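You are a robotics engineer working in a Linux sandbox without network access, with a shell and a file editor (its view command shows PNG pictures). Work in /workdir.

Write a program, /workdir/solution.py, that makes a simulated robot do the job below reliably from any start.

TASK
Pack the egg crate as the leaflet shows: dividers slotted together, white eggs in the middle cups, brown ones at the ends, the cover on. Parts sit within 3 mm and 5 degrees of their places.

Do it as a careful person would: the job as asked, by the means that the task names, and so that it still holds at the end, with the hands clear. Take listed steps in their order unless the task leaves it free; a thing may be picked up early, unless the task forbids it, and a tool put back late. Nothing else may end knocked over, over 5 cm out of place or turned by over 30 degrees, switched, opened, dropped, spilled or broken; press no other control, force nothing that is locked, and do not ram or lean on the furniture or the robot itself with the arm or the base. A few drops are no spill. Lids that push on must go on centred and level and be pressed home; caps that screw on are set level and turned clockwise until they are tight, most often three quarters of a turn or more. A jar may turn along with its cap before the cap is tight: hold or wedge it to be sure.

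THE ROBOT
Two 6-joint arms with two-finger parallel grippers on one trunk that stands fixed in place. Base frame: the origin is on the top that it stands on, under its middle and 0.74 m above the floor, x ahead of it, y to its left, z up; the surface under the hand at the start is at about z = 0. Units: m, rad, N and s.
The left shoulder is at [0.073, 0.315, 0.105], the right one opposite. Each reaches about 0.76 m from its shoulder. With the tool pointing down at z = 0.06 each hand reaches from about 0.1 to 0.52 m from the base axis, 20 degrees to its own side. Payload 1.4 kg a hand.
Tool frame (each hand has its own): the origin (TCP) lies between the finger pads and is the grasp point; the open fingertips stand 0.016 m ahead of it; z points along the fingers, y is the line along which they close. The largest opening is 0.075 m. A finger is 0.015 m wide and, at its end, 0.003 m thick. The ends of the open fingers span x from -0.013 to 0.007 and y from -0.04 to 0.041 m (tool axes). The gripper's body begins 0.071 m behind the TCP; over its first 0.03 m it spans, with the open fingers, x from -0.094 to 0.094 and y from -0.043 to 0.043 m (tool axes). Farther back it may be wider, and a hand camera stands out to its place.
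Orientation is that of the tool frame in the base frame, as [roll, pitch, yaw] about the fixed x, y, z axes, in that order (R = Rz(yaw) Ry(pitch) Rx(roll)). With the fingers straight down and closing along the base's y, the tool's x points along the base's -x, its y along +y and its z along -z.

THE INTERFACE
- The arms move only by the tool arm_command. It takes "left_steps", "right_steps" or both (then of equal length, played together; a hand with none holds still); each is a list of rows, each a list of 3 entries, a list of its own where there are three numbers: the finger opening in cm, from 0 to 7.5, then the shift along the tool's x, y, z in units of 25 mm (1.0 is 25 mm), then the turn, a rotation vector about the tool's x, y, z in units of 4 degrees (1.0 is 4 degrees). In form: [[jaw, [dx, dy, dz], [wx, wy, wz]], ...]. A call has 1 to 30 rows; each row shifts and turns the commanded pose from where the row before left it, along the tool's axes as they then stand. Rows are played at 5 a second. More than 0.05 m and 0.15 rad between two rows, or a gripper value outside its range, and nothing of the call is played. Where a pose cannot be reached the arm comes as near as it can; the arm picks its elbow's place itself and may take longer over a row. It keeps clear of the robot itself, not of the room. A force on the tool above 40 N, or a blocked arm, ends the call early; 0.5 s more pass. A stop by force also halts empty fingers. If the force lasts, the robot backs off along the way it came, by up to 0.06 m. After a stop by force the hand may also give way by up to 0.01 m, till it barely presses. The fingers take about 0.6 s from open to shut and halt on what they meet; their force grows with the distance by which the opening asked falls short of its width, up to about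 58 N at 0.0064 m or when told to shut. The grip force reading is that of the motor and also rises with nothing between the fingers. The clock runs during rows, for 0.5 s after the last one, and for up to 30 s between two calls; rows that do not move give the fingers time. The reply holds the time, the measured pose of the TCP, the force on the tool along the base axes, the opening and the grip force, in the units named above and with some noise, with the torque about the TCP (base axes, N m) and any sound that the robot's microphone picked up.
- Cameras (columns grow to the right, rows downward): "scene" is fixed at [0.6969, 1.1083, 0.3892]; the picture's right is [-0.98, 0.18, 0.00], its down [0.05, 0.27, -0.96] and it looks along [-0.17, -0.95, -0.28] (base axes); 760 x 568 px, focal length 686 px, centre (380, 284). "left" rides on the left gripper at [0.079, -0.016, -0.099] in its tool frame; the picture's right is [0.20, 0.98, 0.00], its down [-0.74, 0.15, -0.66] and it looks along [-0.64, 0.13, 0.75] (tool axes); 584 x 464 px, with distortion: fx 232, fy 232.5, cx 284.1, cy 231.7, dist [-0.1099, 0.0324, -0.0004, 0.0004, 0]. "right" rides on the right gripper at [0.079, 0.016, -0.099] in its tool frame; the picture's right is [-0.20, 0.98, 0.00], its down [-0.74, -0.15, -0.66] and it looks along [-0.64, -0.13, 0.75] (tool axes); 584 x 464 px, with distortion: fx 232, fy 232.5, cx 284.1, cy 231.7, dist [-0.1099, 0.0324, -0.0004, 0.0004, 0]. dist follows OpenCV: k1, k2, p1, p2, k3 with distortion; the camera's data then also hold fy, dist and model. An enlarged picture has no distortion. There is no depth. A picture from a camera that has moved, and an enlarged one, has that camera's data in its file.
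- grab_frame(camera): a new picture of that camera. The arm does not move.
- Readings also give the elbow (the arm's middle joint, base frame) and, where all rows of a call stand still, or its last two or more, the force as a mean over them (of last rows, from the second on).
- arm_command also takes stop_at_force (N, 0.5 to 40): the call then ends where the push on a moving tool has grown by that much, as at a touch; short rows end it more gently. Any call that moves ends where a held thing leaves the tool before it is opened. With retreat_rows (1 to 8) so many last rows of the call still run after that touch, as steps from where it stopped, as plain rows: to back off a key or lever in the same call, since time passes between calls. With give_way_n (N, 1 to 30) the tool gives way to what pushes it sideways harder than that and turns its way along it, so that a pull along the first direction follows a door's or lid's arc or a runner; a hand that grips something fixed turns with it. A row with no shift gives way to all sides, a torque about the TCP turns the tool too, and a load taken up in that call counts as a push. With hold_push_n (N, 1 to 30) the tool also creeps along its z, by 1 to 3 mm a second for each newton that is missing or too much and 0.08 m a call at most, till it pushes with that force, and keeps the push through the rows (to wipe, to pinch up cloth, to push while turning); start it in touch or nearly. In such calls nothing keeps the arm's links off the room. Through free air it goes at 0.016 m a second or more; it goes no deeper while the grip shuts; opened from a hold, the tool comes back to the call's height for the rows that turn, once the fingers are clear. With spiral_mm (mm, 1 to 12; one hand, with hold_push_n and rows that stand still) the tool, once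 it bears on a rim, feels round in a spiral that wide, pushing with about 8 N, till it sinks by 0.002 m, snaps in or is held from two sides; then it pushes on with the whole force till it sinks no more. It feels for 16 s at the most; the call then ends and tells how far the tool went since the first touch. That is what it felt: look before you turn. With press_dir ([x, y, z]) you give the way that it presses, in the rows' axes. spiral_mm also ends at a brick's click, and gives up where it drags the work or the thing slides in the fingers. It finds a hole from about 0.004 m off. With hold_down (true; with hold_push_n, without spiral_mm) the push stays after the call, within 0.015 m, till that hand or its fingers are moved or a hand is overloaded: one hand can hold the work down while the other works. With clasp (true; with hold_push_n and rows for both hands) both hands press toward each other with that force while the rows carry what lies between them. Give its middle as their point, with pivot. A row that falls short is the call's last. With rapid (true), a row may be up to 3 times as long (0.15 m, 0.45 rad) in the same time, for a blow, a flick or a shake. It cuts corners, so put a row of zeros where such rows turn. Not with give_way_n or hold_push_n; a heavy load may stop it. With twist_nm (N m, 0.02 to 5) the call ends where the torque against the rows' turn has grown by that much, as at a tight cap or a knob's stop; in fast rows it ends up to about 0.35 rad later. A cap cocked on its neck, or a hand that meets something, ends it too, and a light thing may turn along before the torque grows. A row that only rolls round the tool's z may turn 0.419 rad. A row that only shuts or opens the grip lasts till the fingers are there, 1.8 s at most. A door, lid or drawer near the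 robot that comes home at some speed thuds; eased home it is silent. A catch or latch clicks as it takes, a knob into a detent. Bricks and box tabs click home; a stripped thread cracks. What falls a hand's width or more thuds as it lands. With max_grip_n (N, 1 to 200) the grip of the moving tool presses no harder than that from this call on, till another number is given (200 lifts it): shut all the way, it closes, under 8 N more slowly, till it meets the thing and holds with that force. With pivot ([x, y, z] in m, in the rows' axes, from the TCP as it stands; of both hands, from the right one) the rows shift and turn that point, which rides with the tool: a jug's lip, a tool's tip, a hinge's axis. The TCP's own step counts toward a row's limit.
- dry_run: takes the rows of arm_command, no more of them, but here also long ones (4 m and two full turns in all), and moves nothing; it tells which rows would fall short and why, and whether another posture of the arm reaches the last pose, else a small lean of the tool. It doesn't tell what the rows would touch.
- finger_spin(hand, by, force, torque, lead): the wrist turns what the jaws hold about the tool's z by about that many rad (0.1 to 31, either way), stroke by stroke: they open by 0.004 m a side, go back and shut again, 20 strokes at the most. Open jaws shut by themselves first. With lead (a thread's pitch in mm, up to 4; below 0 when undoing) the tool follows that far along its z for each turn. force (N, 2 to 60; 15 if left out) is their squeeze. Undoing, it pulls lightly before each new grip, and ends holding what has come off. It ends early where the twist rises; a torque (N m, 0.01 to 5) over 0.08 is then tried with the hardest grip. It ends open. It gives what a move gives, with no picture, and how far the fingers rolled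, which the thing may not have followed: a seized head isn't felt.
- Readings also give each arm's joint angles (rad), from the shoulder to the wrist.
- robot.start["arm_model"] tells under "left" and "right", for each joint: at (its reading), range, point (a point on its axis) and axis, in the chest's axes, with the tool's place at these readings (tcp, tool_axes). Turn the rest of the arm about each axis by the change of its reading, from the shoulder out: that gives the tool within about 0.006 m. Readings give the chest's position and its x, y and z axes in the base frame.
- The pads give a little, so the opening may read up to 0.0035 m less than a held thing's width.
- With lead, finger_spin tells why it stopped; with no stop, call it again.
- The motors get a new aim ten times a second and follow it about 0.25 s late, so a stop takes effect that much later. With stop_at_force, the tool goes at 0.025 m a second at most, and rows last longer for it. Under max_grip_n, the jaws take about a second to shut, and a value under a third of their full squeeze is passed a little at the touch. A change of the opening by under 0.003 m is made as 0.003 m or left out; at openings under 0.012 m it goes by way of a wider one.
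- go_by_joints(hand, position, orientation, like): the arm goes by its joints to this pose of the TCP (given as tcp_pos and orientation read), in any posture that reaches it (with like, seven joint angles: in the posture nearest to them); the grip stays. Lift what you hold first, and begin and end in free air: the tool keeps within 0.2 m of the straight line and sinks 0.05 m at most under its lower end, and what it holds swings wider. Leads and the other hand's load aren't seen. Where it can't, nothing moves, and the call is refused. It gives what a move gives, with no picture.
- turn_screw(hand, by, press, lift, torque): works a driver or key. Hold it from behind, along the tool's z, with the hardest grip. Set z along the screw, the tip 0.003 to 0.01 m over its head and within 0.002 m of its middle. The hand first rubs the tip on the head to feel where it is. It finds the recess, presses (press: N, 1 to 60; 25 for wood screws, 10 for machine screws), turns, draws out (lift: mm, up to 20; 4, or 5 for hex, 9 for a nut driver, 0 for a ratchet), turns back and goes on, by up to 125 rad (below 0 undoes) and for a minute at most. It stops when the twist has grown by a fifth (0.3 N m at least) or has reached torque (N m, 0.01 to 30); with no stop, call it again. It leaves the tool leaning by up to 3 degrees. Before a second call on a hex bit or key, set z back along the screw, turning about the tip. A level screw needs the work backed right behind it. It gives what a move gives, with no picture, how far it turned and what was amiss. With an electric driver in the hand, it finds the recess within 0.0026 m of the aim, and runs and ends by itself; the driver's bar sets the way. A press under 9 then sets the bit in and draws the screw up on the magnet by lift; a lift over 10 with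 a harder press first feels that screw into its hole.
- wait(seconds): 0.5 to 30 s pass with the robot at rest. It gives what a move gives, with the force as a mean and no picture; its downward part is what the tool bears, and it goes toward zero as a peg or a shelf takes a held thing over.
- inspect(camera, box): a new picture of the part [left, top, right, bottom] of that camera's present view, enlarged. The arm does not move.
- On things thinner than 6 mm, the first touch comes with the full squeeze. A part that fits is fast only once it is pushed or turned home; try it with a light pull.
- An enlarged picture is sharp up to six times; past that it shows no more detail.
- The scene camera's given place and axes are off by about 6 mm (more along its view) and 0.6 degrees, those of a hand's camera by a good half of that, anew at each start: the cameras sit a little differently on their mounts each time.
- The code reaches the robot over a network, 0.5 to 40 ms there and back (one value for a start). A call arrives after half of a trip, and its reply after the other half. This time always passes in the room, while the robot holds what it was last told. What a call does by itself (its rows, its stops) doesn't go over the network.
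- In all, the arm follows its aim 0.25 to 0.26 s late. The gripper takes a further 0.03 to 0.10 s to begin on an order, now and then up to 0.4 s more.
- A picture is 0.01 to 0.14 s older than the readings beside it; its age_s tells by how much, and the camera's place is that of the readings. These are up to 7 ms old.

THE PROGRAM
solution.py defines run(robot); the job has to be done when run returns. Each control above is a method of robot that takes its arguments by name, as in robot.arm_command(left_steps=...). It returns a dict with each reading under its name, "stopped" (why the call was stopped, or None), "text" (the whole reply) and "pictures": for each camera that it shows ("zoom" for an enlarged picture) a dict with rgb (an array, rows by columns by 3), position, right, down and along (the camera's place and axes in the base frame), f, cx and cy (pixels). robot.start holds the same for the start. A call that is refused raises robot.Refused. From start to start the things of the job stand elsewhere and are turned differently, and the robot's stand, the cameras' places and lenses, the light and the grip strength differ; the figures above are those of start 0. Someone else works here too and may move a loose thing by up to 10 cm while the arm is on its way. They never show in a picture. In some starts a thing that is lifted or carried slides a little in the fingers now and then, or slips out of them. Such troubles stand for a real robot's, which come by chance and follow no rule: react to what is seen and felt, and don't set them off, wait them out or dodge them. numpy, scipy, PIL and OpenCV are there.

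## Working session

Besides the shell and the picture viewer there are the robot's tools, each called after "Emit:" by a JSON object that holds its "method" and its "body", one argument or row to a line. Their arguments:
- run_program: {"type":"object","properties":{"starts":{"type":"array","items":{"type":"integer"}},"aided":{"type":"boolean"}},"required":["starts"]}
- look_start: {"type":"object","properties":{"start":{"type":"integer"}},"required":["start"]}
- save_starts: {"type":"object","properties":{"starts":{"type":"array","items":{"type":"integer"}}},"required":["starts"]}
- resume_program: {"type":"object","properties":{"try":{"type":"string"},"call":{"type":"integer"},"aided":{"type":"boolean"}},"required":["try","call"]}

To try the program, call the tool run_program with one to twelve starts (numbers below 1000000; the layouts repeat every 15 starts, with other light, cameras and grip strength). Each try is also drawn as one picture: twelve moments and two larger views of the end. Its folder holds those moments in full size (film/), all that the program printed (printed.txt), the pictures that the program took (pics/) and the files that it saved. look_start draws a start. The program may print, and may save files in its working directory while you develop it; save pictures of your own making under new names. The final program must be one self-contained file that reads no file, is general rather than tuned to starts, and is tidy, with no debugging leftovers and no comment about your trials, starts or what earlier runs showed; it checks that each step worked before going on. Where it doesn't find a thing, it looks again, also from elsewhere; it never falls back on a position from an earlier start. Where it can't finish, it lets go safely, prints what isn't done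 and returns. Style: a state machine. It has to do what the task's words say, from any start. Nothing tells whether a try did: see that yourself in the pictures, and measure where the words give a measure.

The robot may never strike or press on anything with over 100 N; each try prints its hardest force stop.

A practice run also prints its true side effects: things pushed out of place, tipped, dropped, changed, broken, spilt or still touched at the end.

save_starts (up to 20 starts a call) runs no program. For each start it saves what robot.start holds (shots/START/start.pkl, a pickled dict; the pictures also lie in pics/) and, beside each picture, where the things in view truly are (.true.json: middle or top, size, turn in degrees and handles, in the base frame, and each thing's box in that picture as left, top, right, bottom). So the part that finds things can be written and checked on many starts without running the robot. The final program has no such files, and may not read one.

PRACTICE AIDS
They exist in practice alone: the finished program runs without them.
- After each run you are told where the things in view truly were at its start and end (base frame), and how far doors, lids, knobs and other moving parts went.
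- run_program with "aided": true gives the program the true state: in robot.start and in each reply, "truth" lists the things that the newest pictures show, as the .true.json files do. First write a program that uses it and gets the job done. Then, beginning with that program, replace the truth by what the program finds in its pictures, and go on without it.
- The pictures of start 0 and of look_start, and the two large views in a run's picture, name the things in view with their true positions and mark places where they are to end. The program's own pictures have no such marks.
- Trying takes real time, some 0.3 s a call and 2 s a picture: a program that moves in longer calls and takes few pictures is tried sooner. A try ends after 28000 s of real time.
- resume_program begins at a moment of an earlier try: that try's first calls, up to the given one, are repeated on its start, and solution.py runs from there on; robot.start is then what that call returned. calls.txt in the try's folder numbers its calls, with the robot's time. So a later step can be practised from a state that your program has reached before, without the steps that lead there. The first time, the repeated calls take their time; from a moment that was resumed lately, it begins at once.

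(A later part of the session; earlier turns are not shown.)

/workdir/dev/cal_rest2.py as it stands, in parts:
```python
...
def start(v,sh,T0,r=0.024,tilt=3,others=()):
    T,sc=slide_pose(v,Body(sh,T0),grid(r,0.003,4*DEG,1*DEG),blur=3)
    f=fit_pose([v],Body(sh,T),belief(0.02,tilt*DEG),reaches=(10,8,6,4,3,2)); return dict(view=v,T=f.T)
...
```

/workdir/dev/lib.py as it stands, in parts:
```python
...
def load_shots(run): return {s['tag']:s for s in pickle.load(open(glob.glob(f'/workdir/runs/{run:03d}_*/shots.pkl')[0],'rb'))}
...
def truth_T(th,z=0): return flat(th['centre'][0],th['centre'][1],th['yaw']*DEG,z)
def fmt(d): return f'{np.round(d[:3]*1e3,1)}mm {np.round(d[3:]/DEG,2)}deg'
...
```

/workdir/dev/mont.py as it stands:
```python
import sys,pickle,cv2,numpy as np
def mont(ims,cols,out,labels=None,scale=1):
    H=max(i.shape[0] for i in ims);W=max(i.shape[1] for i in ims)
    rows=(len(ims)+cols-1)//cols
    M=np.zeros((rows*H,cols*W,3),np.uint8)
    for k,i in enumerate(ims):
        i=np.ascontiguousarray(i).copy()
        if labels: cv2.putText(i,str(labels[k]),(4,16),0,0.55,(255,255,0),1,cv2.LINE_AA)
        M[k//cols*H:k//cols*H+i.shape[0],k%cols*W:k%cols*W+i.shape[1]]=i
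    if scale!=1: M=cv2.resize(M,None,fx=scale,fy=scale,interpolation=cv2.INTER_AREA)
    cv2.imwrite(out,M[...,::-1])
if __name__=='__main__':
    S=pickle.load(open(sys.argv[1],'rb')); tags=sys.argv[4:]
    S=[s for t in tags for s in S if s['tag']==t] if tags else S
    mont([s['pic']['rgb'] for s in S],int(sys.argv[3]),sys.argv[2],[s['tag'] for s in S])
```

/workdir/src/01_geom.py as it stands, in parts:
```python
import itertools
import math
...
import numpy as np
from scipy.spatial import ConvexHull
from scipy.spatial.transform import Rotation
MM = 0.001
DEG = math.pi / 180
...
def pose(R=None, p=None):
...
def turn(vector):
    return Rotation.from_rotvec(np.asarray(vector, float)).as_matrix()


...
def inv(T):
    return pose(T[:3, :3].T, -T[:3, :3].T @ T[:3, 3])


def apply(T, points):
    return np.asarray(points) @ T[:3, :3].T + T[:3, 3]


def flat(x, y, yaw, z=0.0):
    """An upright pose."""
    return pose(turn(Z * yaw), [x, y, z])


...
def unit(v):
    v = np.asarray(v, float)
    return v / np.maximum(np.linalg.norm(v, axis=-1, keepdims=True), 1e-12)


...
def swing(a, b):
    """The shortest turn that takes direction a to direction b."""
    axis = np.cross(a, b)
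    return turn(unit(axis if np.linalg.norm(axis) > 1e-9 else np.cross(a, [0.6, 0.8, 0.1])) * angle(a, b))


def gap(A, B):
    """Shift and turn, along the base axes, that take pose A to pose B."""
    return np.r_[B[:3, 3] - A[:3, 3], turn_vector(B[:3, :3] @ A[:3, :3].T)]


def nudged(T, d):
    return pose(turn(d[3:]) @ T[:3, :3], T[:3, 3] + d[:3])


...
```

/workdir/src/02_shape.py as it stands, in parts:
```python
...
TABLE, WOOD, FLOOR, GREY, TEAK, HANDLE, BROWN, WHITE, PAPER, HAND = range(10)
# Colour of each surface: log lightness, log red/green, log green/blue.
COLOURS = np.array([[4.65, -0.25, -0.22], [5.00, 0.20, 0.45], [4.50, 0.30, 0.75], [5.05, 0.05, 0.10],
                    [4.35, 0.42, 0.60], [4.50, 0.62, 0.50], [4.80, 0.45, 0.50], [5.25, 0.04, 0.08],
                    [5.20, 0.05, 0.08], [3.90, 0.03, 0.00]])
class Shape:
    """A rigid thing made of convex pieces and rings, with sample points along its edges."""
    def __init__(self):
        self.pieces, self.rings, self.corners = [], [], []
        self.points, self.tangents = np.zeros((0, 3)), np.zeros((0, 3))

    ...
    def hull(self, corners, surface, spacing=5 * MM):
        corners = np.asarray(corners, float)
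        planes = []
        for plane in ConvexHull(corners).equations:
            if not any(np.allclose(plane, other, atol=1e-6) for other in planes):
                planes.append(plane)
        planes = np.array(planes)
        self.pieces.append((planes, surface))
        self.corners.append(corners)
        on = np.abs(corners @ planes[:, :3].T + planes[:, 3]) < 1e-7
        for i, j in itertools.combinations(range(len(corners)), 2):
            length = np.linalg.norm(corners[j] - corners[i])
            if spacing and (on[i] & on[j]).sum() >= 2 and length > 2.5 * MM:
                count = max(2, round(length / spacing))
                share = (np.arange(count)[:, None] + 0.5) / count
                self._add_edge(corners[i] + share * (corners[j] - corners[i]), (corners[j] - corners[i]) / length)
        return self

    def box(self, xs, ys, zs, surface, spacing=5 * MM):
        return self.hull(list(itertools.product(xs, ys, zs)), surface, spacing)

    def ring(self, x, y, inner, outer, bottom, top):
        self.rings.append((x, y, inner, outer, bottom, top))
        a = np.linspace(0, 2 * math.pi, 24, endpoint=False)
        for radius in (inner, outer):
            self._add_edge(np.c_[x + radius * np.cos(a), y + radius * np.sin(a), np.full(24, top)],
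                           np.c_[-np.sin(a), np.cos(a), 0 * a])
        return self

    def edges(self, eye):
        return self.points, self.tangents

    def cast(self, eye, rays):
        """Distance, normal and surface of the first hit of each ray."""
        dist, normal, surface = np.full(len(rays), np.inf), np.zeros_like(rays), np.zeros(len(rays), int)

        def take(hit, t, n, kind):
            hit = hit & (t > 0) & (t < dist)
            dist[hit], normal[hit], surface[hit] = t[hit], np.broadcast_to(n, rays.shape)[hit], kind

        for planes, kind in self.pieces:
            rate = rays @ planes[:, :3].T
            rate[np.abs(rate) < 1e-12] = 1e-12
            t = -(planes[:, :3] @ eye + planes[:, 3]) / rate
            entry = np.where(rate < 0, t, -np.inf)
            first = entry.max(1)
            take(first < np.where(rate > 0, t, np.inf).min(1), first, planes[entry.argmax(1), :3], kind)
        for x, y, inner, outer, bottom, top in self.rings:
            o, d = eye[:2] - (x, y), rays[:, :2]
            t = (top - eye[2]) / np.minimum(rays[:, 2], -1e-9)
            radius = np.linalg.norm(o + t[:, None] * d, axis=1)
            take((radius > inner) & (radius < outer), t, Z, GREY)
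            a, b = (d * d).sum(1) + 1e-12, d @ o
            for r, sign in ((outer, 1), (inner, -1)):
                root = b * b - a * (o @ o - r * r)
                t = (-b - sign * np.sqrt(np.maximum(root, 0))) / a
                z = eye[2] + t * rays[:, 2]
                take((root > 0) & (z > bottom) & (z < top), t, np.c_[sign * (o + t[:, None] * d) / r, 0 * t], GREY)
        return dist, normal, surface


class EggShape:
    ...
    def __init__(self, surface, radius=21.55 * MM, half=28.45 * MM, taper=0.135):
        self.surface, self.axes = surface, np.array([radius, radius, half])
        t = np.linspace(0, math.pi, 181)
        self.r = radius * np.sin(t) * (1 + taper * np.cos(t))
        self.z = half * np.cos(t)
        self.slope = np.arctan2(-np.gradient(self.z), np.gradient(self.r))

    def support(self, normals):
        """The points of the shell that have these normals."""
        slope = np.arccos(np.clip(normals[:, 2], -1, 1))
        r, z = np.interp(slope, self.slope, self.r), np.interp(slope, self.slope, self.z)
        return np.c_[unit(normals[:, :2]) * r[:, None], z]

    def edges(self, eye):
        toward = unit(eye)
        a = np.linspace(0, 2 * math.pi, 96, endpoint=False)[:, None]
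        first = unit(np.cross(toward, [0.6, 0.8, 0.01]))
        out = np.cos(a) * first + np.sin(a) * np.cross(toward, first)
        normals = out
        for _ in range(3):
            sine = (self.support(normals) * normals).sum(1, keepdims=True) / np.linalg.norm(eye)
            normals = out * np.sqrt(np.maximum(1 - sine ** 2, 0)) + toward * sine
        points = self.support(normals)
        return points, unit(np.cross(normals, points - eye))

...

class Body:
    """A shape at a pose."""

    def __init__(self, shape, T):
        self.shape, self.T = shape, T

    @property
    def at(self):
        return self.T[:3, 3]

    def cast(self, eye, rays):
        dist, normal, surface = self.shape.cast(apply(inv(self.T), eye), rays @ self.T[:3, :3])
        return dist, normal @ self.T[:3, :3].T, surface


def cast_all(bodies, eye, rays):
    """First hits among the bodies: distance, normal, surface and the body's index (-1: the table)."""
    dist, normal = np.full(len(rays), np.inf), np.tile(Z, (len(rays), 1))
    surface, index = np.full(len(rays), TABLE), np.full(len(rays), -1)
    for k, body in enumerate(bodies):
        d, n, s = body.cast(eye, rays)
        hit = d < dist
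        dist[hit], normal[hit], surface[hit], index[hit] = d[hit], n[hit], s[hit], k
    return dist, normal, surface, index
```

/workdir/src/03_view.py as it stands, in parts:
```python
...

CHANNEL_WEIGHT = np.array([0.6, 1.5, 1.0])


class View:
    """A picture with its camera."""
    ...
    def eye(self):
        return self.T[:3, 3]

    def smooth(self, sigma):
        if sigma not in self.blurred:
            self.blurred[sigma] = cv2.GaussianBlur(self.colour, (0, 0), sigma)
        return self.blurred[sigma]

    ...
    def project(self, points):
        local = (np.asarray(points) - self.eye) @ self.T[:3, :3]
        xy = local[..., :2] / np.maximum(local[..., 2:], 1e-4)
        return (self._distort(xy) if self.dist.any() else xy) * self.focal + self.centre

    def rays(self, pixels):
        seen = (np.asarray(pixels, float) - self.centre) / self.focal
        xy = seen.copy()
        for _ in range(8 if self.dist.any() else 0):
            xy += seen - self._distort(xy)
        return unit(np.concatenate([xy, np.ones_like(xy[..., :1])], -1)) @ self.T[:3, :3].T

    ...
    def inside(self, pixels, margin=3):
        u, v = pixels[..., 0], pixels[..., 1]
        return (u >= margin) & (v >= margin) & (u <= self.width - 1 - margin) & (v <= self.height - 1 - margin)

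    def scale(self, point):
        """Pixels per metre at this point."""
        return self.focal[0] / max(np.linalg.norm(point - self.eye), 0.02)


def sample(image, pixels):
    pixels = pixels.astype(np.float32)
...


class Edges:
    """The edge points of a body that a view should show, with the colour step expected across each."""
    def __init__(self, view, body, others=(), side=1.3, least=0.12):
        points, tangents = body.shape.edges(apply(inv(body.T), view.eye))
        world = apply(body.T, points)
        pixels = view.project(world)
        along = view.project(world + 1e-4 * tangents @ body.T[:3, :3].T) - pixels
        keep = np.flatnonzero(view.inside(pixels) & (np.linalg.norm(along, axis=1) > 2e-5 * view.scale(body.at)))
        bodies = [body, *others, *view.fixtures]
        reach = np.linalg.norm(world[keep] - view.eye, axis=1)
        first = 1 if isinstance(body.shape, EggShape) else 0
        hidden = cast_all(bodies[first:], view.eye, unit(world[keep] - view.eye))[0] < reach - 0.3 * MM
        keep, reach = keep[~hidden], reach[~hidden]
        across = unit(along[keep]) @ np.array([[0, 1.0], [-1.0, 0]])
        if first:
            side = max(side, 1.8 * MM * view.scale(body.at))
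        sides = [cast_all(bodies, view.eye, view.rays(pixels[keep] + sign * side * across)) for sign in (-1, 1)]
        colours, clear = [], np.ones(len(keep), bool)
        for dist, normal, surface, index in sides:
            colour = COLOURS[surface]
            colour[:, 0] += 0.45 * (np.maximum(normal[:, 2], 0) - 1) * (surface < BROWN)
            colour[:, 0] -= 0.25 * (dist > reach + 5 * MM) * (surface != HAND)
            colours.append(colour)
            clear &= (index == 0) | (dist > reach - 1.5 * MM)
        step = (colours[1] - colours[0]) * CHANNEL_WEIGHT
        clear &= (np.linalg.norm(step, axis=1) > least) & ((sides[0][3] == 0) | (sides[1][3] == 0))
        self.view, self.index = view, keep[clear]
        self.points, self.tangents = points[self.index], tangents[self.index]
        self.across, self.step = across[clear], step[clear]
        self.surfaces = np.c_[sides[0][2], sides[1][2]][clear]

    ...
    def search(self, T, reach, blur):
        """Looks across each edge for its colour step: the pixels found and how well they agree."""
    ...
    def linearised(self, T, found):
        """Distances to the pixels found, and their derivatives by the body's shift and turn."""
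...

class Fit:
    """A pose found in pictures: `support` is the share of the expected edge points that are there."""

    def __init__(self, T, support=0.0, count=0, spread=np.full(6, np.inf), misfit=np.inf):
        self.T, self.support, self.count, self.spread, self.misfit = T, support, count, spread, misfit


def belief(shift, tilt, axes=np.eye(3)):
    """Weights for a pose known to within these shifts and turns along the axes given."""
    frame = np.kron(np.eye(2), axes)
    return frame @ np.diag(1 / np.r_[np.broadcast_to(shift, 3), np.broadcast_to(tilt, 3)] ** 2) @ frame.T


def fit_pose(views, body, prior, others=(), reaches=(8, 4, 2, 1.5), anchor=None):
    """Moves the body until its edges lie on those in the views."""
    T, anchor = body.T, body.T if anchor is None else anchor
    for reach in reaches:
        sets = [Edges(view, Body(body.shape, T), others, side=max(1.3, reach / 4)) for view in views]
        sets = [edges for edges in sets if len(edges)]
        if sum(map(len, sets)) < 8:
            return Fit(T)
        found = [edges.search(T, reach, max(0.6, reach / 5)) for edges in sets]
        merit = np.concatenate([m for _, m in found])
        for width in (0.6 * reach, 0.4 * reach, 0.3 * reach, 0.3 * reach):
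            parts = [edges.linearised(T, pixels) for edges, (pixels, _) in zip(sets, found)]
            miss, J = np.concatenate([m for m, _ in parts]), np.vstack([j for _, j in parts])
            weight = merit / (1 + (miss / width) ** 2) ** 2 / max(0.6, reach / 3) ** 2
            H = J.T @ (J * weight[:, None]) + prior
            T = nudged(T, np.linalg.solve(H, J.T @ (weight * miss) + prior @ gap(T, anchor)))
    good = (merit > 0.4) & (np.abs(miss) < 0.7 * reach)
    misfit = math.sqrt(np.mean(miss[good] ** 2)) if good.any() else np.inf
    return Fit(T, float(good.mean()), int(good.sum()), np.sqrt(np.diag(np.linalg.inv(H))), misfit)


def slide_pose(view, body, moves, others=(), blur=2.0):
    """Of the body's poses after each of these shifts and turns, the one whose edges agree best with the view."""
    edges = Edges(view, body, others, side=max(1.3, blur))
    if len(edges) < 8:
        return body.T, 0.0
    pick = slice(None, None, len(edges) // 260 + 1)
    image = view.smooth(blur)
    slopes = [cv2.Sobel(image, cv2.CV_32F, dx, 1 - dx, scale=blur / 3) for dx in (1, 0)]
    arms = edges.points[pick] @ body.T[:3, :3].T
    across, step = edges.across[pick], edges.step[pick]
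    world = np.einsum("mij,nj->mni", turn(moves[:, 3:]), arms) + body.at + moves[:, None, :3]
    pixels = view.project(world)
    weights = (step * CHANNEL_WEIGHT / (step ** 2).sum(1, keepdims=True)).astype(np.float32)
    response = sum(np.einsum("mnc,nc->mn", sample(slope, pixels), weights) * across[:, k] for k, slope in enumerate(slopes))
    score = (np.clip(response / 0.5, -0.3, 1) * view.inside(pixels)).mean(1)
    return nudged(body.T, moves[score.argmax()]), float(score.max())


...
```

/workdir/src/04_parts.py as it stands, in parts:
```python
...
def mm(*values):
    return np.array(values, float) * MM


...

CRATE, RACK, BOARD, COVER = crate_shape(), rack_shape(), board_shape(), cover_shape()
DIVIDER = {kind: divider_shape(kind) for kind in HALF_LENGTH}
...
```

```bash
cd /workdir; python3 - <<'E'
import re
s=open('src/02_shape.py').read()
s=s.replace('''        self.pieces, self.rings, self.corners = [], [], []
''','''        self.pieces, self.rings, self.corners = [], [], np.zeros((0, 3))
''')
s=s.replace('''        self.corners.append(corners)
''','''        self.corners = np.vstack([self.corners, corners])
''')
s=s.replace('''        self.rings.append((x, y, inner, outer, bottom, top))
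''','''        self.rings.append((x, y, inner, outer, bottom, top))
        self.corners = np.vstack([self.corners, [x, y, top]])
''')
s=s.replace('''    def edges(self, eye):
        return self.points, self.tangents

''','''    def edges(self, eye):
        return self.points, self.tangents

    def distance(self, points):
        """A lower bound of each point's distance."""
        gaps = [(points @ planes[:, :3].T + planes[:, 3]).max(1) for planes, _ in self.pieces]
        gaps += [np.maximum(np.linalg.norm(points[:, :2] - (x, y), axis=1) - outer, points[:, 2] - top)
                 for x, y, _, outer, _, top in self.rings]
        return np.min(gaps, axis=0)

''')
s=s.replace('''        self.slope = np.arctan2(-np.gradient(self.z), np.gradient(self.r))
''','''        self.slope = np.arctan2(-np.gradient(self.z), np.gradient(self.r))
        self.points = self.support(unit(np.random.default_rng(0).normal(size=(200, 3))))
        self.corners = np.array(list(itertools.product((-1.02, 1.02), repeat=3))) * self.axes
''')
s=s.replace('''    def cast(self, eye, rays):
        o, d = eye / self.axes, rays / self.axes
''','''    def distance(self, points):
        radius = np.linalg.norm(points[:, :2], axis=1)
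        slope = self.slope[::6]
        reach = self.r[::6] * np.sin(slope) + self.z[::6] * np.cos(slope)
        return (radius[:, None] * np.sin(slope) + points[:, 2:] * np.cos(slope) - reach).max(1)

    def cast(self, eye, rays):
        o, d = eye / self.axes, rays / self.axes
''')
a=s.index('class Body:')
s=s[:a]+'''class Body:
    """A shape at a pose."""

    def __init__(self, shape, T):
        self.shape, self.T = shape, T
        self.low, self.high = shape.corners.min(0), shape.corners.max(0)

    @property
    def at(self):
        return self.T[:3, 3]

    def near_rays(self, eye, rays):
        """Indices of the rays that pass through the body's bounding box."""
        o, d = apply(inv(self.T), eye), rays @ self.T[:3, :3] + 1e-12
        a, b = (self.low - o) / d, (self.high - o) / d
        return np.flatnonzero(np.maximum(a, b).min(1) > np.maximum(np.minimum(a, b).max(1), 0))

    def cast(self, eye, rays):
        dist, normal, surface = self.shape.cast(apply(inv(self.T), eye), rays @ self.T[:3, :3])
        return dist, normal @ self.T[:3, :3].T, surface

    def distance(self, points, cap):
        """Each point's distance, counted up to `cap`."""
        local = apply(inv(self.T), points)
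        near = ((local > self.low - cap) & (local < self.high + cap)).all(-1)
        result = np.full(near.shape, cap)
        if near.any():
            result[near] = np.minimum(self.shape.distance(local[near]), cap)
        return result


def cast_all(bodies, eye, rays):
    """First hits among the bodies: distance, normal, surface and the body's index (-1: the table)."""
    dist, normal = np.full(len(rays), np.inf), np.tile(Z, (len(rays), 1))
    surface, index = np.full(len(rays), TABLE), np.full(len(rays), -1)
    for k, body in enumerate(bodies):
        near = body.near_rays(eye, rays)
        if len(near):
            d, n, s = body.cast(eye, rays[near])
            first = d < dist[near]
            hit = near[first]
            dist[hit], normal[hit], surface[hit], index[hit] = d[first], n[first], s[first], k
    return dist, normal, surface, index
'''
s=s.replace("[[4.65, -0.25, -0.22]","[[4.65, -0.18, -0.16]").replace("[4.80, 0.45, 0.50]","[4.75, 0.38, 0.48]")
open('src/02_shape.py','w').write(s)

s=open('src/03_view.py').read()
a=s.index('class Fit:'); b=s.index('def slide_pose')
s=s[:a]+'''class Fit:
    """A pose found in a picture. `support` is the share of the expected edge points that are there;
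    `info` and `pull` are the curvature and the slope of the edges' misfit at that pose."""

    def __init__(self, T, support=0.0, count=0, info=None, pull=None):
        self.T, self.support, self.count, self.info, self.pull = T, support, count, info, pull


def spread(shift, tilt, axes=np.eye(3)):
    """Covariance of a pose known to within these shifts and turns along the axes given."""
    frame = np.kron(np.eye(2), axes)
    return frame @ np.diag(np.r_[np.broadcast_to(shift, 3), np.broadcast_to(tilt, 3)] ** 2) @ frame.T


def fit_pose(view, body, doubt, others=(), reaches=(8, 4, 2, 1.5), anchor=None):
    """Moves the body until its edges lie on those in the view; `doubt` is its covariance about `anchor`."""
    T, anchor, prior = body.T, body.T if anchor is None else anchor, np.linalg.inv(doubt)
    for reach in reaches:
        edges = Edges(view, Body(body.shape, T), others, side=max(1.3, reach / 4))
        if len(edges) < 8:
            return Fit(T)
        found, merit = edges.search(T, reach, max(0.6, reach / 5))
        for width in (0.6, 0.4, 0.3, 0.3, 0.3):
            miss, J = edges.linearised(T, found)
            weight = merit / (1 + (miss / (width * reach)) ** 2) ** 2 / max(0.6, reach / 3) ** 2
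            info, pull = J.T @ (J * weight[:, None]), J.T @ (weight * miss)
            step = np.linalg.solve(info + prior, pull + prior @ gap(T, anchor))
            T, pull = nudged(T, step), pull - info @ step
    good = (merit > 0.4) & (np.abs(miss) < 0.7 * reach)
    return Fit(T, float(good.mean()), int(good.sum()), info, pull)


'''+s[b:]
s=s.replace('''        if first:
            side =''','''        if not len(keep):
            self.index = keep
            return
        if first:
            side =''')
open('src/03_view.py','w').write(s)

s=open('src/04_parts.py').read()
s=s.replace('''CRATE, RACK, BOARD, COVER =''','''def leaflet_shape():
    side = ((-97, 0), (-97, 4), (52, 266), (58, 264), (97, 0))
    return Shape().hull([mm(x, y, z) for x in (-210, 210) for y, z in side], PAPER, 8 * MM)


LEAFLET = leaflet_shape()
CRATE, RACK, BOARD, COVER =''')
open('src/04_parts.py','w').write(s)
E
cat > src/05_robot.py <<'E'


# ---------------------------------------------------------------- the robot's build

SIDES = {"left": 1, "right": -1}
SHOULDER = mm(60, 300, 105)
SHOULDER_OFFSET, UPPER_ARM, FOREARM, WRIST_LINK = mm(20, 264, 252.2, 74)
WRIST = mm(-44, 0, -166.3)
# Joints: swing, shoulder, elbow, wrist pitch, wrist bend, roll.
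JOINT_LOW = np.array([-2.5, -1.536, 0.15, -1.536, -1.536, -2.059])
JOINT_HIGH = np.array([2.5, 2.059, 2.814, 1.536, 1.536, 2.059])
WIDEST = 75 * MM
TIP = 16 * MM
# Cross-sections of a finger: z, then its span in x and in y from the pad's face.
FINGER_LEVELS = mm((16, -7.1, 5.3, 0, 2.7), (-11.1, -29.3, 6, 0.6, 7.3), (-50.7, -63.1, 6.7, 3.3, 23.6))


def shoulder(side):
    return SHOULDER * (1, side, 1)


def inverse_kinematics(T, side):
    """Joint angles for tool poses; NaN where they are out of reach."""
    x, z = T[..., :3, 0], T[..., :3, 2]
    wrist = T[..., :3, 3] + T[..., :3, :3] @ WRIST - shoulder(side)
    heading = np.arctan2(wrist[..., 1], wrist[..., 0])
    out = np.stack([np.cos(heading), np.sin(heading), 0 * heading], -1)
    bend = np.arcsin(np.clip((z * np.cross(Z, out)).sum(-1), -1, 1))
    pitch = np.arctan2((z * out).sum(-1), z[..., 2]) % (2 * math.pi)
    r = np.hypot(wrist[..., 0], wrist[..., 1]) - SHOULDER_OFFSET - WRIST_LINK * np.sin(pitch)
    h = wrist[..., 2] - WRIST_LINK * np.cos(pitch)
    cosine = (r * r + h * h - UPPER_ARM ** 2 - FOREARM ** 2) / (2 * UPPER_ARM * FOREARM)
    elbow = np.where(np.abs(cosine) <= 1, np.arccos(np.clip(cosine, -1, 1)), np.nan)
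    lift = np.arctan2(r, h) - np.arctan2(FOREARM * np.sin(elbow), UPPER_ARM + FOREARM * np.cos(elbow))
    x0 = out * np.cos(pitch)[..., None] - Z * np.sin(pitch)[..., None]
    roll = np.arctan2((np.cross(x0, x) * z).sum(-1), (x0 * x).sum(-1))
    return np.stack([heading, lift, elbow, pitch - lift - elbow - 0.2402, bend, roll], -1)


def forward_kinematics(q, side):
    """Tool poses for joint angles, and the places of shoulder, elbow, forearm's end and wrist."""
    heading, lift, elbow, pitch, bend, roll = np.moveaxis(np.asarray(q)[..., None], -2, 0)
    pitch = pitch + lift + elbow + 0.2402
    out = X * np.cos(heading) + Y * np.sin(heading)
    joints = [shoulder(side) + SHOULDER_OFFSET * out]
    for length, slope in ((UPPER_ARM, lift), (FOREARM, lift + elbow), (WRIST_LINK, pitch)):
        joints.append(joints[-1] + length * (out * np.sin(slope) + Z * np.cos(slope)))
    z = (out * np.sin(pitch) + Z * np.cos(pitch)) * np.cos(bend) + np.cross(Z, out) * np.sin(bend)
    x0 = out * np.cos(pitch) - Z * np.sin(pitch)
    x = x0 * np.cos(roll) + np.cross(z, x0) * np.sin(roll)
    T = np.zeros(x.shape[:-1] + (4, 4))
    T[..., :3, :3], T[..., 3, 3] = np.stack([x, np.cross(z, x), z], -1), 1
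    T[..., :3, 3] = joints[-1] - T[..., :3, :3] @ WRIST
    return T, np.stack(joints, -2)


def slack(q):
    """How far the joints are from their nearest limit; negative out of reach."""
    return np.nan_to_num(np.minimum(q - JOINT_LOW, JOINT_HIGH - q).min(-1), nan=-1.0)


@functools.lru_cache(maxsize=64)
def hand_shape(width, side):
    """The gripper at this opening; only the fingers carry edge points."""
    shape, half = Shape(), width / 2
    for s in (-1, 1):
        for levels in zip(FINGER_LEVELS, FINGER_LEVELS[1:]):
            shape.hull([(x, s * (half + y), z) for z, x0, x1, y0, y1 in levels for x in (x0, x1) for y in (y0, y1)],
                       HAND, 2 * MM)
        shape.box(mm(-90, 14), s * np.array([0, half + 28 * MM]), mm(-72, -52), HAND, 0)
    shape.box(mm(-94, 14), mm(-48, 48), mm(-96, -72), HAND, 0)
    shape.box(mm(-78, -10), mm(-36, 36), mm(-196, -96), HAND, 0)
    return shape.box(mm(80, 108), mm(-14, 14) - side * 16 * MM, mm(-122, -100), HAND, 0)


@functools.lru_cache(maxsize=64)
def hand_points(width, side):
    """Points over the gripper's surface, closest at the fingertips."""
    points = []
    for z in mm(16, 11, 5, -2, -11, -24, -37, -50.7):
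        x0, x1, y0, y1 = (np.interp(-z, -FINGER_LEVELS[:, 0], FINGER_LEVELS[:, k]) for k in range(1, 5))
        points += [(x, s * (width / 2 + y), z) for x in np.linspace(x0, x1, 4) for y in (y0, y1) for s in (-1, 1)]
    ys = np.linspace(-1, 1, 5)
    points += itertools.product(np.linspace(-90, 14, 5) * MM, ys * (width / 2 + 28 * MM), mm(-54, -72))
    points += itertools.product(np.linspace(-94, 14, 3) * MM, ys[::2] * 48 * MM, mm(-74, -98))
    points += itertools.product(mm(-80, -8), mm(-38, 38), mm(-130, -165, -200))
    points += itertools.product(mm(20, 50, 77, 108), mm(-14, 14) - side * 16 * MM, mm(-122, -94))
    return np.array(points)


def limb(a, b, radius):
    """An eight-sided bar from a to b."""
    ring = [(radius * math.cos(t), radius * math.sin(t)) for t in np.arange(8) * math.pi / 4]
    ends = (-0.6 * radius, np.linalg.norm(b - a) + 0.6 * radius)
    return Body(Shape().hull([(x, y, z) for x, y in ring for z in ends], HAND, 0), pose(swing(Z, b - a), a))


LIMB_RADIUS = 42 * MM
TRUNK = [limb(mm(0, 0, 0), mm(0, 0, 45), 50 * MM), limb(mm(0, 0, 60), mm(-110, 0, 520), 28 * MM)]
TRUNK += [limb(shoulder(side) * (1, 1, 0), shoulder(side), 55 * MM) for side in SIDES.values()]
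E
sed -i 's/^import itertools/import functools\nimport itertools/' src/01_geom.py
cat >> dev/lib.py <<'E'
def reading(r,h): return pose(Rotation.from_euler('xyz',r[h+'_orientation']).as_matrix(),r[h+'_tcp_pos'])
def load_start(s):
    d=pickle.load(open(f'/workdir/shots/{s}/start.pkl','rb'))
    d['truth']=json.load(open(f'/workdir/shots/{s}/pics/000_scene.true.json'))['things']; return d
def render(view,bodies,step=2):
    u,v=np.meshgrid(np.arange(0,view.width,step),np.arange(0,view.height,step)); px=np.c_[u.ravel(),v.ravel()]
    d,n,s,i=cast_all(bodies,view.eye,view.rays(px))
    return i.reshape(u.shape),n.reshape(u.shape+(3,))
def outline(view,bodies,im=None):
    i,n=render(view,bodies,1); im=view.rgb.copy() if im is None else im
    e=np.zeros(i.shape,bool); e[1:]|=i[1:]!=i[:-1]; e[:,1:]|=i[:,1:]!=i[:,:-1]
    im[e]=(0,255,0); return im
E
cat > dev/t1.py <<'E'
exec(open('/workdir/dev/lib.py').read())
ims=[]
for s in (0,7,8,9):
    d=load_start(s); v=View(d['pictures']['scene']); B=list(TRUNK)
    for h,side in SIDES.items():
        T=reading(d,h); q=inverse_kinematics(T,side); F,J=forward_kinematics(q,side); assert np.abs(F-T).max()<1e-6
        B+=[Body(hand_shape(0.075,side),T)]+[limb(a,b,LIMB_RADIUS) for a,b in zip(J,J[1:])]
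    B+=[Body(LEAFLET,truth_T(t)) for t in d['truth'] if t['name']=='leaflet']
    ims.append(outline(v,B))
mont(ims,2,'v/a.png')
E
python3 dev/t1.py
```

```text
(no output)
```

View /workdir/v/a.png

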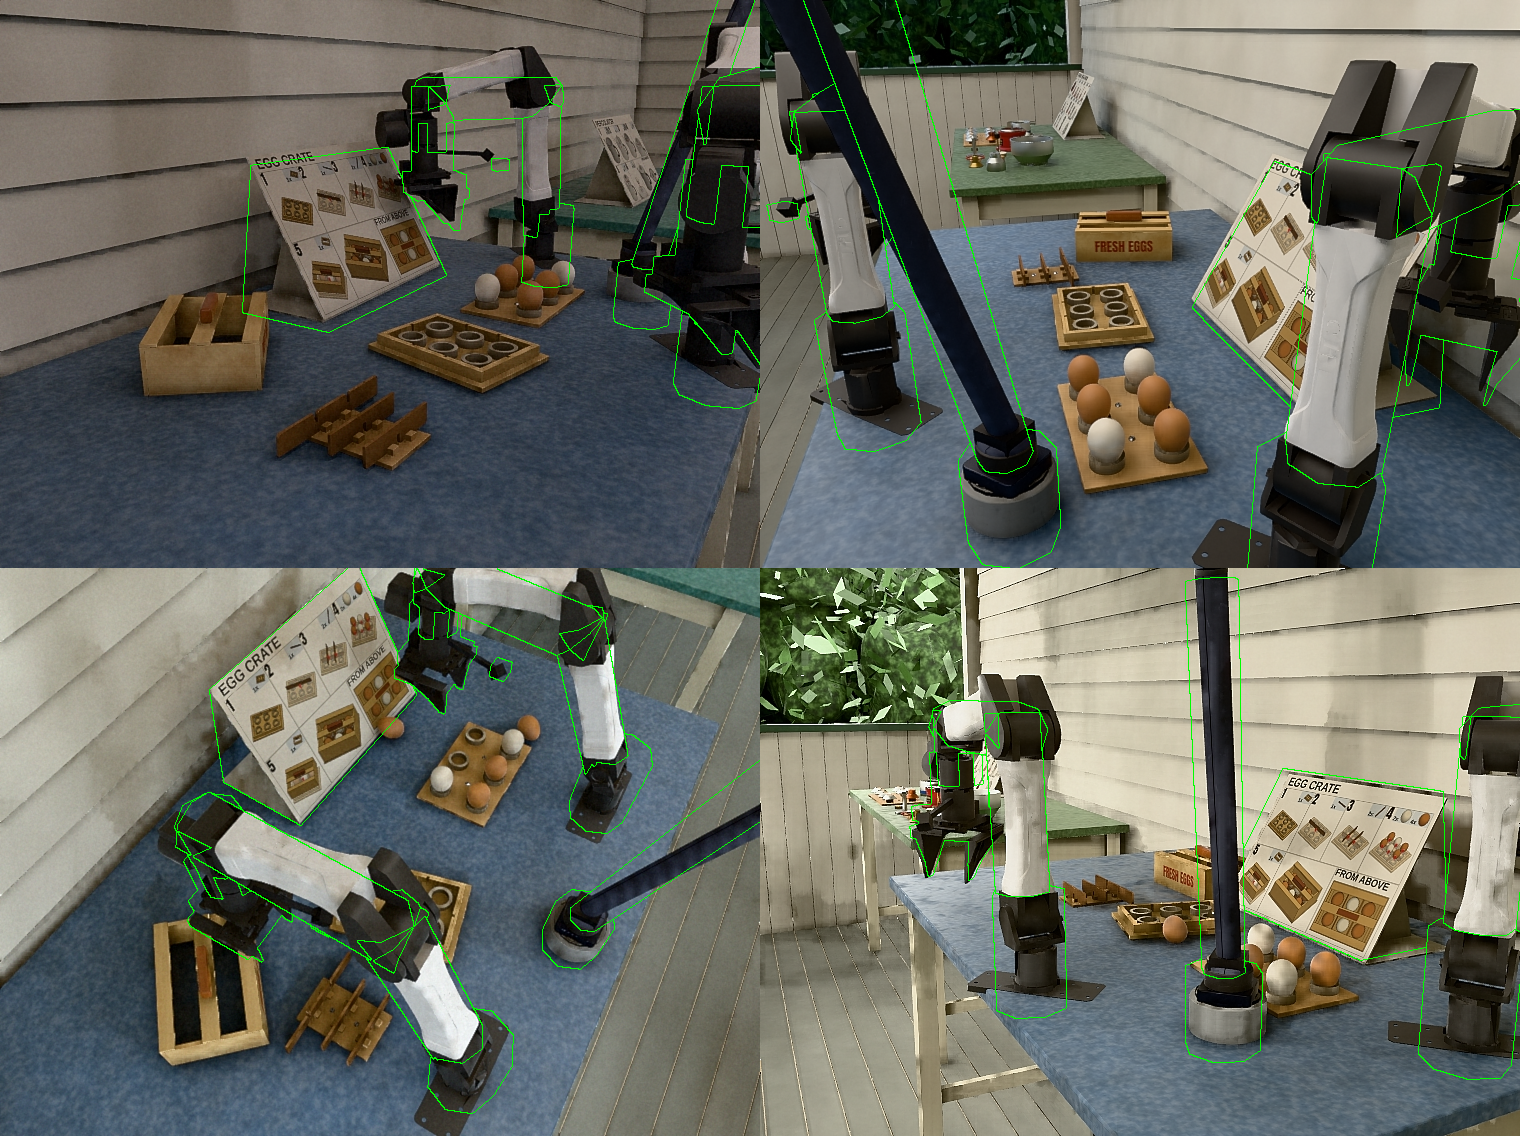

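```bash
cd /workdir; cat > dev/t2.py <<'E'
exec(open('/workdir/dev/lib.py').read())
N=[];b=[]
for s,a,c in((7,(250,420),(28,0)),(8,(600,337),(760,268)),(0,(648,245),(742,0)),(9,(468,382),(452,0))):
    v=View(load_start(s)['pictures']['scene']); r=v.rays(np.array([a,c],float)); n=unit(np.cross(*r)); N.append(n); b.append(n@v.eye)
N=np.array(N);b=np.array(b)
for z in(0.1,0.3,0.5):
    x=np.linalg.lstsq(N[:,:2],b-N[:,2]*z,rcond=None); print(z,x[0],N[:,:2]@x[0]+N[:,2]*z-b)
E
python3 dev/t2.py
```

```text
0.1 [-0.    -0.006] [-0.008 -0.007 -0.001 -0.   ]
0.3 [-0.077 -0.009] [-0.002 -0.014  0.011 -0.   ]
0.5 [-0.153 -0.012] [ 0.003 -0.02   0.023 -0.   ]
```

```bash
cd /workdir; python3 - <<'E'
s=open('src/05_robot.py').read()
s=s.replace("limb(mm(0, 0, 60), mm(-110, 0, 520), 28 * MM)","limb(mm(0, 0, 70), mm(-170, 0, 540), 30 * MM)")
s=s.replace('''    for length, slope in ((UPPER_ARM, lift), (FOREARM, lift + elbow), (WRIST_LINK, pitch)):
''','''    links = ((UPPER_ARM, lift), (FOREARM * math.sin(CRANK), lift + elbow + CRANK - math.pi / 2),
             (FOREARM * math.cos(CRANK), lift + elbow + CRANK), (WRIST_LINK, pitch))
    for length, slope in links:
''').replace("0.2402","CRANK").replace("WRIST = mm(","CRANK = 0.2402\nWRIST = mm(")
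s=s.replace("and the places of shoulder, elbow, forearm's end and wrist","and the corners of the arm from the shoulder to the wrist")
s=s.replace("shape.box(mm(-78, -10), mm(-36, 36), mm(-196, -96), HAND, 0)","shape.box(mm(-78, -10), mm(-36, 36), mm(-136, -96), HAND, 0)\n    shape.box(mm(-120, -10), mm(-36, 36), mm(-200, -136), HAND, 0)")
s=s.replace("itertools.product(mm(-80, -8), mm(-38, 38), mm(-130, -165, -200))","itertools.product(mm(-120, -65, -8), mm(-38, 38), mm(-134, -200))")
s=s.replace("mm(80, 108), mm(-14, 14) - side * 16 * MM, mm(-122, -100)","mm(82, 106), mm(-14, 14) - side * 16 * MM, mm(-130, -103)")
s=s.replace("mm(-14, 14) - side * 16 * MM, mm(-122, -94))","mm(-14, 14) - side * 16 * MM, mm(-130, -96))")
open('src/05_robot.py','w').write(s)
s=open('src/03_view.py').read()
a=s.index('def slide_pose')
s=s[:a]+'''def edge_scores(view, body, moves, others, blur):
    """How well the body's edges agree with the view after each of these shifts and turns."""
    edges = Edges(view, body, others, side=max(1.3, blur))
    if len(edges) < 8:
        return np.zeros(len(moves))
    pick = slice(None, None, len(edges) // 260 + 1)
    image = view.smooth(blur)
    slopes = [cv2.Sobel(image, cv2.CV_32F, dx, 1 - dx, scale=blur / 3) for dx in (1, 0)]
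    arms = edges.points[pick] @ body.T[:3, :3].T
    across, step = edges.across[pick], edges.step[pick]
    pixels = view.project(arms @ turn(moves[:, 3:]).swapaxes(1, 2) + body.at + moves[:, None, :3])
    weights = (step * CHANNEL_WEIGHT / (step ** 2).sum(1, keepdims=True)).astype(np.float32)
    response = sum((sample(slope, pixels) * weights).sum(2) * across[:, k] for k, slope in enumerate(slopes))
    return (np.clip(response / 0.5, -0.3, 1) * view.inside(pixels)).mean(1)


def pixel_doubt(view, body, doubt):
    """How many pixels the body's corners may lie off where they are expected."""
    moves = DRAWS[:24] @ np.linalg.cholesky(doubt).T
    arms = body.shape.corners[::len(body.shape.corners) // 12 + 1] @ body.T[:3, :3].T
    pixels = view.project(arms @ turn(moves[:, 3:]).swapaxes(1, 2) + body.at + moves[:, None, :3])
    return float(np.median(np.linalg.norm(pixels.std(0), axis=1)))


def search_pose(view, body, doubt, others=()):
    """Finds the body anywhere within its doubt: tries poses from coarse to fine, then fits the edges."""
    root, size = np.linalg.cholesky(doubt), pixel_doubt(view, body, doubt)
    starts, width, blur = np.zeros((1, 6)), 1.6, float(np.clip(size / 3, 1.5, 8))
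    while size * width > 2.5:
        count = len(DRAWS) // len(starts) * len(starts)
        draws = np.repeat(starts, count // len(starts), 0) + DRAWS[:count] * width
        scores = edge_scores(view, body, draws @ root.T, others, round(blur, 1)) - 0.001 * (draws ** 2).sum(1)
        width, blur, starts = width * 0.3, max(blur * 0.55, 1.2), []
        for k in np.argsort(-scores)[:150]:
            if len(starts) < 5 and all(np.linalg.norm(draws[k] - other) > 2 * width for other in starts):
                starts.append(draws[k])
        starts = np.array(starts)
    best = None
    for start in starts[:2]:
        fit = fit_pose(view, Body(body.shape, nudged(body.T, root @ start)), 2 * doubt, others, anchor=body.T)
        best = fit if best is None or fit.count > best.count else best
        if best.support > 0.85:
            break
    return best
'''
s=s.replace("reaches=(8, 4, 2, 1.5)","reaches=(5, 3, 2, 1.5)")
s=s.replace("CHANNEL_WEIGHT = np.array([0.6, 1.5, 1.0])","CHANNEL_WEIGHT = np.array([0.6, 1.5, 1.0])\nDRAWS = np.random.default_rng(0).normal(size=(1500, 6))")
open('src/03_view.py','w').write(s)
E
cat > dev/t3.py <<'E'
exec(open('/workdir/dev/lib.py').read())
S=load_shots(5); rng=np.random.default_rng(1)
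W={'crate':(CRATE,flat(0.277,0.104,13*DEG)),'rack':(RACK,flat(0.26,0.32,-90*DEG)),'cover':(COVER,flat(0.465,0.387,133*DEG))}
for t,s in S.items():
    if s['cam']!='left' or t.endswith('z'): continue
    k=t[:-1]; sh,T0=W[k]; v=View(s['pic']); tool=reading(s['read'],'left')
    v.fixtures=[Body(hand_shape(0.075,1),tool)]
    def oth(T): return [Body(DIVIDER[kk],T@S_) for kk,S_ in RACK_SLOTS] if k=='rack' else []
    D=spread(mm(7,7,5),np.array([1.5,1.5,3])*DEG)
    t0=time.time(); f=search_pose(v,Body(sh,T0),D,oth(T0)); f=search_pose(v,Body(sh,f.T),D/9,oth(f.T)); dt=(time.time()-t0)/2
    out=[]
    for i in range(6):
        T=nudged(f.T,np.linalg.cholesky(D)@rng.normal(size=6)*1.2)
        g=search_pose(v,Body(sh,T),D,oth(T)); e=gap(f.T,g.T); out.append(f'{np.linalg.norm(e[:3])*1e3:.1f}/{np.linalg.norm(e[3:])/DEG:.1f}/{g.support:.2f}')
    print(t,f'{f.support:.2f} {f.count} {dt:.2f}s px{pixel_doubt(v,Body(sh,T0),D):.0f}',out)
E
python3 dev/t3.py
```

```text
crate0 0.97 569 0.17s px12 ['0.0/0.0/0.97', '0.0/0.0/0.97', '0.0/0.0/0.97', '0.0/0.0/0.97', '0.0/0.0/0.97', '0.0/0.0/0.97']
crate1 0.97 488 0.16s px16 ['0.0/0.0/0.97', '0.0/0.0/0.97', '0.0/0.0/0.97', '0.0/0.0/0.97', '0.0/0.0/0.97', '0.0/0.0/0.97']
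crate2 0.96 521 0.15s px15 ['0.0/0.0/0.96', '0.0/0.0/0.96', '0.0/0.0/0.96', '0.0/0.0/0.96', '0.0/0.0/0.96', '0.0/0.0/0.96']
crate3 0.96 533 0.20s px20 ['0.0/0.0/0.96', '0.0/0.0/0.96', '0.0/0.0/0.96', '0.0/0.0/0.96', '0.0/0.0/0.96', '0.0/0.0/0.96']
crate4 0.90 584 0.17s px11 ['0.0/0.0/0.89', '0.0/0.0/0.90', '0.0/0.0/0.90', '0.0/0.0/0.90', '0.0/0.0/0.90', '0.0/0.0/0.90']
crate5 0.99 282 0.16s px46 ['0.1/0.1/0.99', '0.1/0.1/0.99', '0.0/0.0/0.99', '0.0/0.1/0.99', '0.1/0.1/0.99', '0.0/0.0/0.99']
crate6 0.98 507 0.16s px15 ['0.0/0.0/0.98', '0.0/0.0/0.98', '0.0/0.0/0.98', '0.0/0.0/0.98', '0.0/0.0/0.98', '0.0/0.0/0.98']
rack0 0.89 148 0.08s px12 ['0.1/0.2/0.87', '0.1/0.2/0.87', '0.0/0.1/0.90', '0.2/0.8/0.62', '0.0/0.1/0.70', '0.1/0.1/0.74']
rack1 0.86 137 0.11s px16 ['0.5/0.2/0.57', '0.1/0.2/0.88', '0.4/0.1/0.70', '0.1/0.2/0.64', '0.5/0.0/0.69', '0.5/0.2/0.59']
rack2 0.82 172 0.13s px16 ['0.1/0.1/0.73', '0.1/0.7/0.65', '0.1/0.3/0.77', '0.1/0.1/0.62', '0.1/0.3/0.71', '0.1/0.9/0.66']
rack3 0.86 154 0.10s px15 ['0.0/0.1/0.68', '0.0/0.1/0.64', '0.1/0.2/0.76', '0.0/0.5/0.68', '0.0/0.6/0.60', '0.1/0.1/0.72']
cover0 0.73 369 0.17s px8 ['0.0/0.0/0.73', '0.0/0.0/0.73', '0.0/0.0/0.73', '0.0/0.0/0.73', '0.0/0.0/0.73', '0.1/0.0/0.73']
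cover1 0.73 402 0.17s px12 ['0.0/0.0/0.74', '0.0/0.0/0.74', '0.0/0.0/0.74', '0.0/0.0/0.74', '0.0/0.0/0.74', '0.0/0.0/0.74']
cover2 0.64 331 0.17s px12 ['0.0/0.0/0.64', '0.0/0.0/0.64', '0.0/0.0/0.65', '0.0/0.0/0.64', '0.0/0.0/0.64', '0.0/0.0/0.64']
```

```bash
cd /workdir; python3 - <<'E'
s=open('src/02_shape.py').read()
a=s.index('''    def cast(self, eye, rays):
        o, d = eye / self.axes'''); b=s.index('class Body:')
s=s[:a]+'''    def cast(self, eye, rays):
        """Meets each ray with the ellipsoid that is as wide as the egg at that height."""
        t = -rays @ eye
        for _ in range(3):
            swell = 1 + self.taper * np.clip((eye[2] + t * rays[:, 2]) / self.axes[2], -1, 1)
            axes = self.axes * np.c_[swell, swell, np.ones(len(rays))] - 0.2 * MM
            o, d = eye / axes, rays / axes
            a, b = (d * d).sum(1), (d * o).sum(1)
            root = b * b - a * ((o * o).sum(1) - 1)
            t = (-b - np.sqrt(np.maximum(root, 0))) / a
        normal = unit((o + t[:, None] * d) / axes)
        return np.where((root > 0) & (t > 0), t, np.inf), normal, np.full(len(rays), self.surface)


class Group:
    """Several bodies taken as one shape."""

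    def __init__(self, bodies):
        self.bodies = bodies
        self.corners = np.vstack([apply(body.T, body.shape.corners) for body in bodies])

    def edges(self, eye):
        parts = [(body.T, *body.shape.edges(apply(inv(body.T), eye))) for body in self.bodies]
        return (np.vstack([apply(T, points) for T, points, _ in parts]),
                np.vstack([tangents @ T[:3, :3].T for T, _, tangents in parts]))

    def cast(self, eye, rays):
        return cast_all(self.bodies, eye, rays)[:3]


'''+s[b:]
s=s.replace("self.surface, self.axes = surface, np.array([radius, radius, half])","self.surface, self.taper, self.axes = surface, taper, np.array([radius, radius, half])")
s=s.replace("np.linspace(0, 2 * math.pi, 96, endpoint=False)[:, None]","np.linspace(0, 2 * math.pi, 64, endpoint=False)[:, None]")
open('src/02_shape.py','w').write(s)
s=open('src/03_view.py').read()
s=s.replace('''        first = 1 if isinstance(body.shape, EggShape) else 0
        hidden = cast_all(bodies[first:], view.eye, unit(world[keep] - view.eye))[0] < reach - 0.3 * MM
''','''        dist, _, surface, _ = cast_all(bodies, view.eye, unit(world[keep] - view.eye))
        hidden = dist < reach - np.where((surface == BROWN) | (surface == WHITE), 6 * MM, 0.3 * MM)
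''').replace('''        if first:
            side = max(side, 1.8 * MM * view.scale(body.at))
''','''        side = max(side, 0.4 * MM * view.scale(body.at))
''')
open('src/03_view.py','w').write(s)
E
cat > src/06_map.py <<'E'


# ---------------------------------------------------------------- the map

class Estimate:
    """A pose that the map keeps up to date."""

    def __init__(self, T, index):
        self.T, self.index = T, index


class Map:
    """A Kalman filter over the poses of the scene camera and the things, and the errors of the hands.

    A frame is anything with a pose `T` that follows from its list of `estimates`."""

    def __init__(self):
        self.cov, self.estimates = np.zeros((0, 0)), []

    def add(self, T, doubt):
        self.estimates.append(Estimate(T, slice(len(self.cov), len(self.cov) + 6)))
        self.cov = block_diag(self.cov, doubt)
        return self.estimates[-1]

    def fade(self, estimate, share, doubt):
        """Keeps this share of what is known about an estimate's error and adds new doubt."""
        self.cov[estimate.index] *= share
        self.cov[:, estimate.index] *= share
        self.cov[estimate.index, estimate.index] += doubt

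    def jacobian(self, frame, origin):
        """How the frame, as seen from `origin`, moves with each estimate."""
        T, base = frame.T, origin.T
        J = np.zeros((6, len(self.cov)))
        for estimate in {*frame.estimates, *origin.estimates}:
            kept = estimate.T
            for k, step in enumerate(1e-5 * np.eye(6)):
                estimate.T = nudged(kept, step)
                J[:, estimate.index.start + k] = gap(T, base @ inv(origin.T) @ frame.T) / 1e-5
            estimate.T = kept
        return J

    def doubt(self, frame, origin):
        J = self.jacobian(frame, origin)
        return J @ self.cov @ J.T + spread(0.1 * MM, 0.05 * DEG)

    def update(self, frame, origin, miss, noise):
        """Takes in that the frame, as seen from `origin`, lies off its estimate by `miss`."""
        J = self.jacobian(frame, origin)
        gain = np.linalg.solve(J @ self.cov @ J.T + noise, J @ self.cov).T
        self.cov -= gain @ J @ self.cov
        self.cov = (self.cov + self.cov.T) / 2
        step = gain @ miss
        for estimate in self.estimates:
            estimate.T = nudged(estimate.T, step[estimate.index])


class Table:
    """The frame of the things that stand by themselves."""
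    T, estimates = np.eye(4), []


def resting(shift, yaw):
    """Doubt about a thing that stands flat."""
    return spread([shift, shift, 0.3 * MM], [0.1 * DEG, 0.1 * DEG, yaw])


class Thing:
    """A part of the scene. Its estimate is its pose on its `holder`: the table, another thing or a hand."""

    def __init__(self, chart, name, shape, T, doubt, holder=Table):
        self.chart, self.name, self.shape, self.holder = chart, name, shape, holder
        self.estimate = chart.add(T, doubt)

    @property
    def T(self):
        return self.holder.T @ self.estimate.T

    @property
    def estimates(self):
        return [self.estimate, *self.holder.estimates]

    @property
    def at(self):
        return self.T[:3, 3]

    def body(self):
        return Body(self.shape, self.T)

    def put(self, holder, T, doubt):
        """Starts afresh from pose T on that holder, with the doubt along the holder's axes."""
        self.holder, self.estimate.T = holder, T
        self.chart.fade(self.estimate, 0, doubt)

    def loosen(self, doubt):
        """Adds doubt given along the base axes."""
        frame = np.kron(np.eye(2), self.holder.T[:3, :3])
        self.chart.fade(self.estimate, 1, frame.T @ doubt @ frame)


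class SceneCamera:
    """The fixed camera, which sits a little off its given place."""

    def __init__(self, robot, chart):
        self.robot, self.given = robot, View(robot.start["pictures"]["scene"]).T
        self.estimates = [chart.add(self.given, spread(mm(6, 6, 9), 0.6 * DEG, self.given[:3, :3]))]
        self.name = "scene"

    @property
    def T(self):
        return self.estimates[0].T

    def took(self, view):
        view.camera, view.T = self, self.T
        return view
E
sed -i 's/^from scipy.spatial import ConvexHull/from scipy.linalg import block_diag\nfrom scipy.spatial import ConvexHull/' src/01_geom.py
python3 - <<'E'
exec(open('/workdir/dev/lib.py').read())
S=load_shots(5)
for a,b in(('crate0','crate0z'),('s_crate','s_rack')):
    print(fmt(gap(View(S[a]['pic']).T,View(S[b]['pic']).T)),View(S[b]['pic']).focal,View(S[b]['pic']).centre)
E
python3 dev/t3.py | head -3
```

```text
[0. 0. 0.]mm [0. 0. 0.]deg [409.9 409.9] [292.1 457. ]
[0. 0. 0.]mm [0. 0. 0.]deg [2777.8 2777.8] [ 533.2 -410.3]
crate0 0.97 569 0.18s px12 ['0.0/0.0/0.97', '0.0/0.0/0.97', '0.0/0.0/0.97', '0.0/0.0/0.97', '0.0/0.0/0.97', '0.0/0.0/0.97']
crate1 0.97 488 0.16s px16 ['0.0/0.0/0.97', '0.0/0.0/0.97', '0.0/0.0/0.97', '0.0/0.0/0.97', '0.0/0.0/0.97', '0.0/0.0/0.97']
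crate2 0.96 521 0.15s px15 ['0.0/0.0/0.96', '0.0/0.0/0.96', '0.0/0.0/0.96', '0.0/0.0/0.96', '0.0/0.0/0.96', '0.0/0.0/0.96']
```

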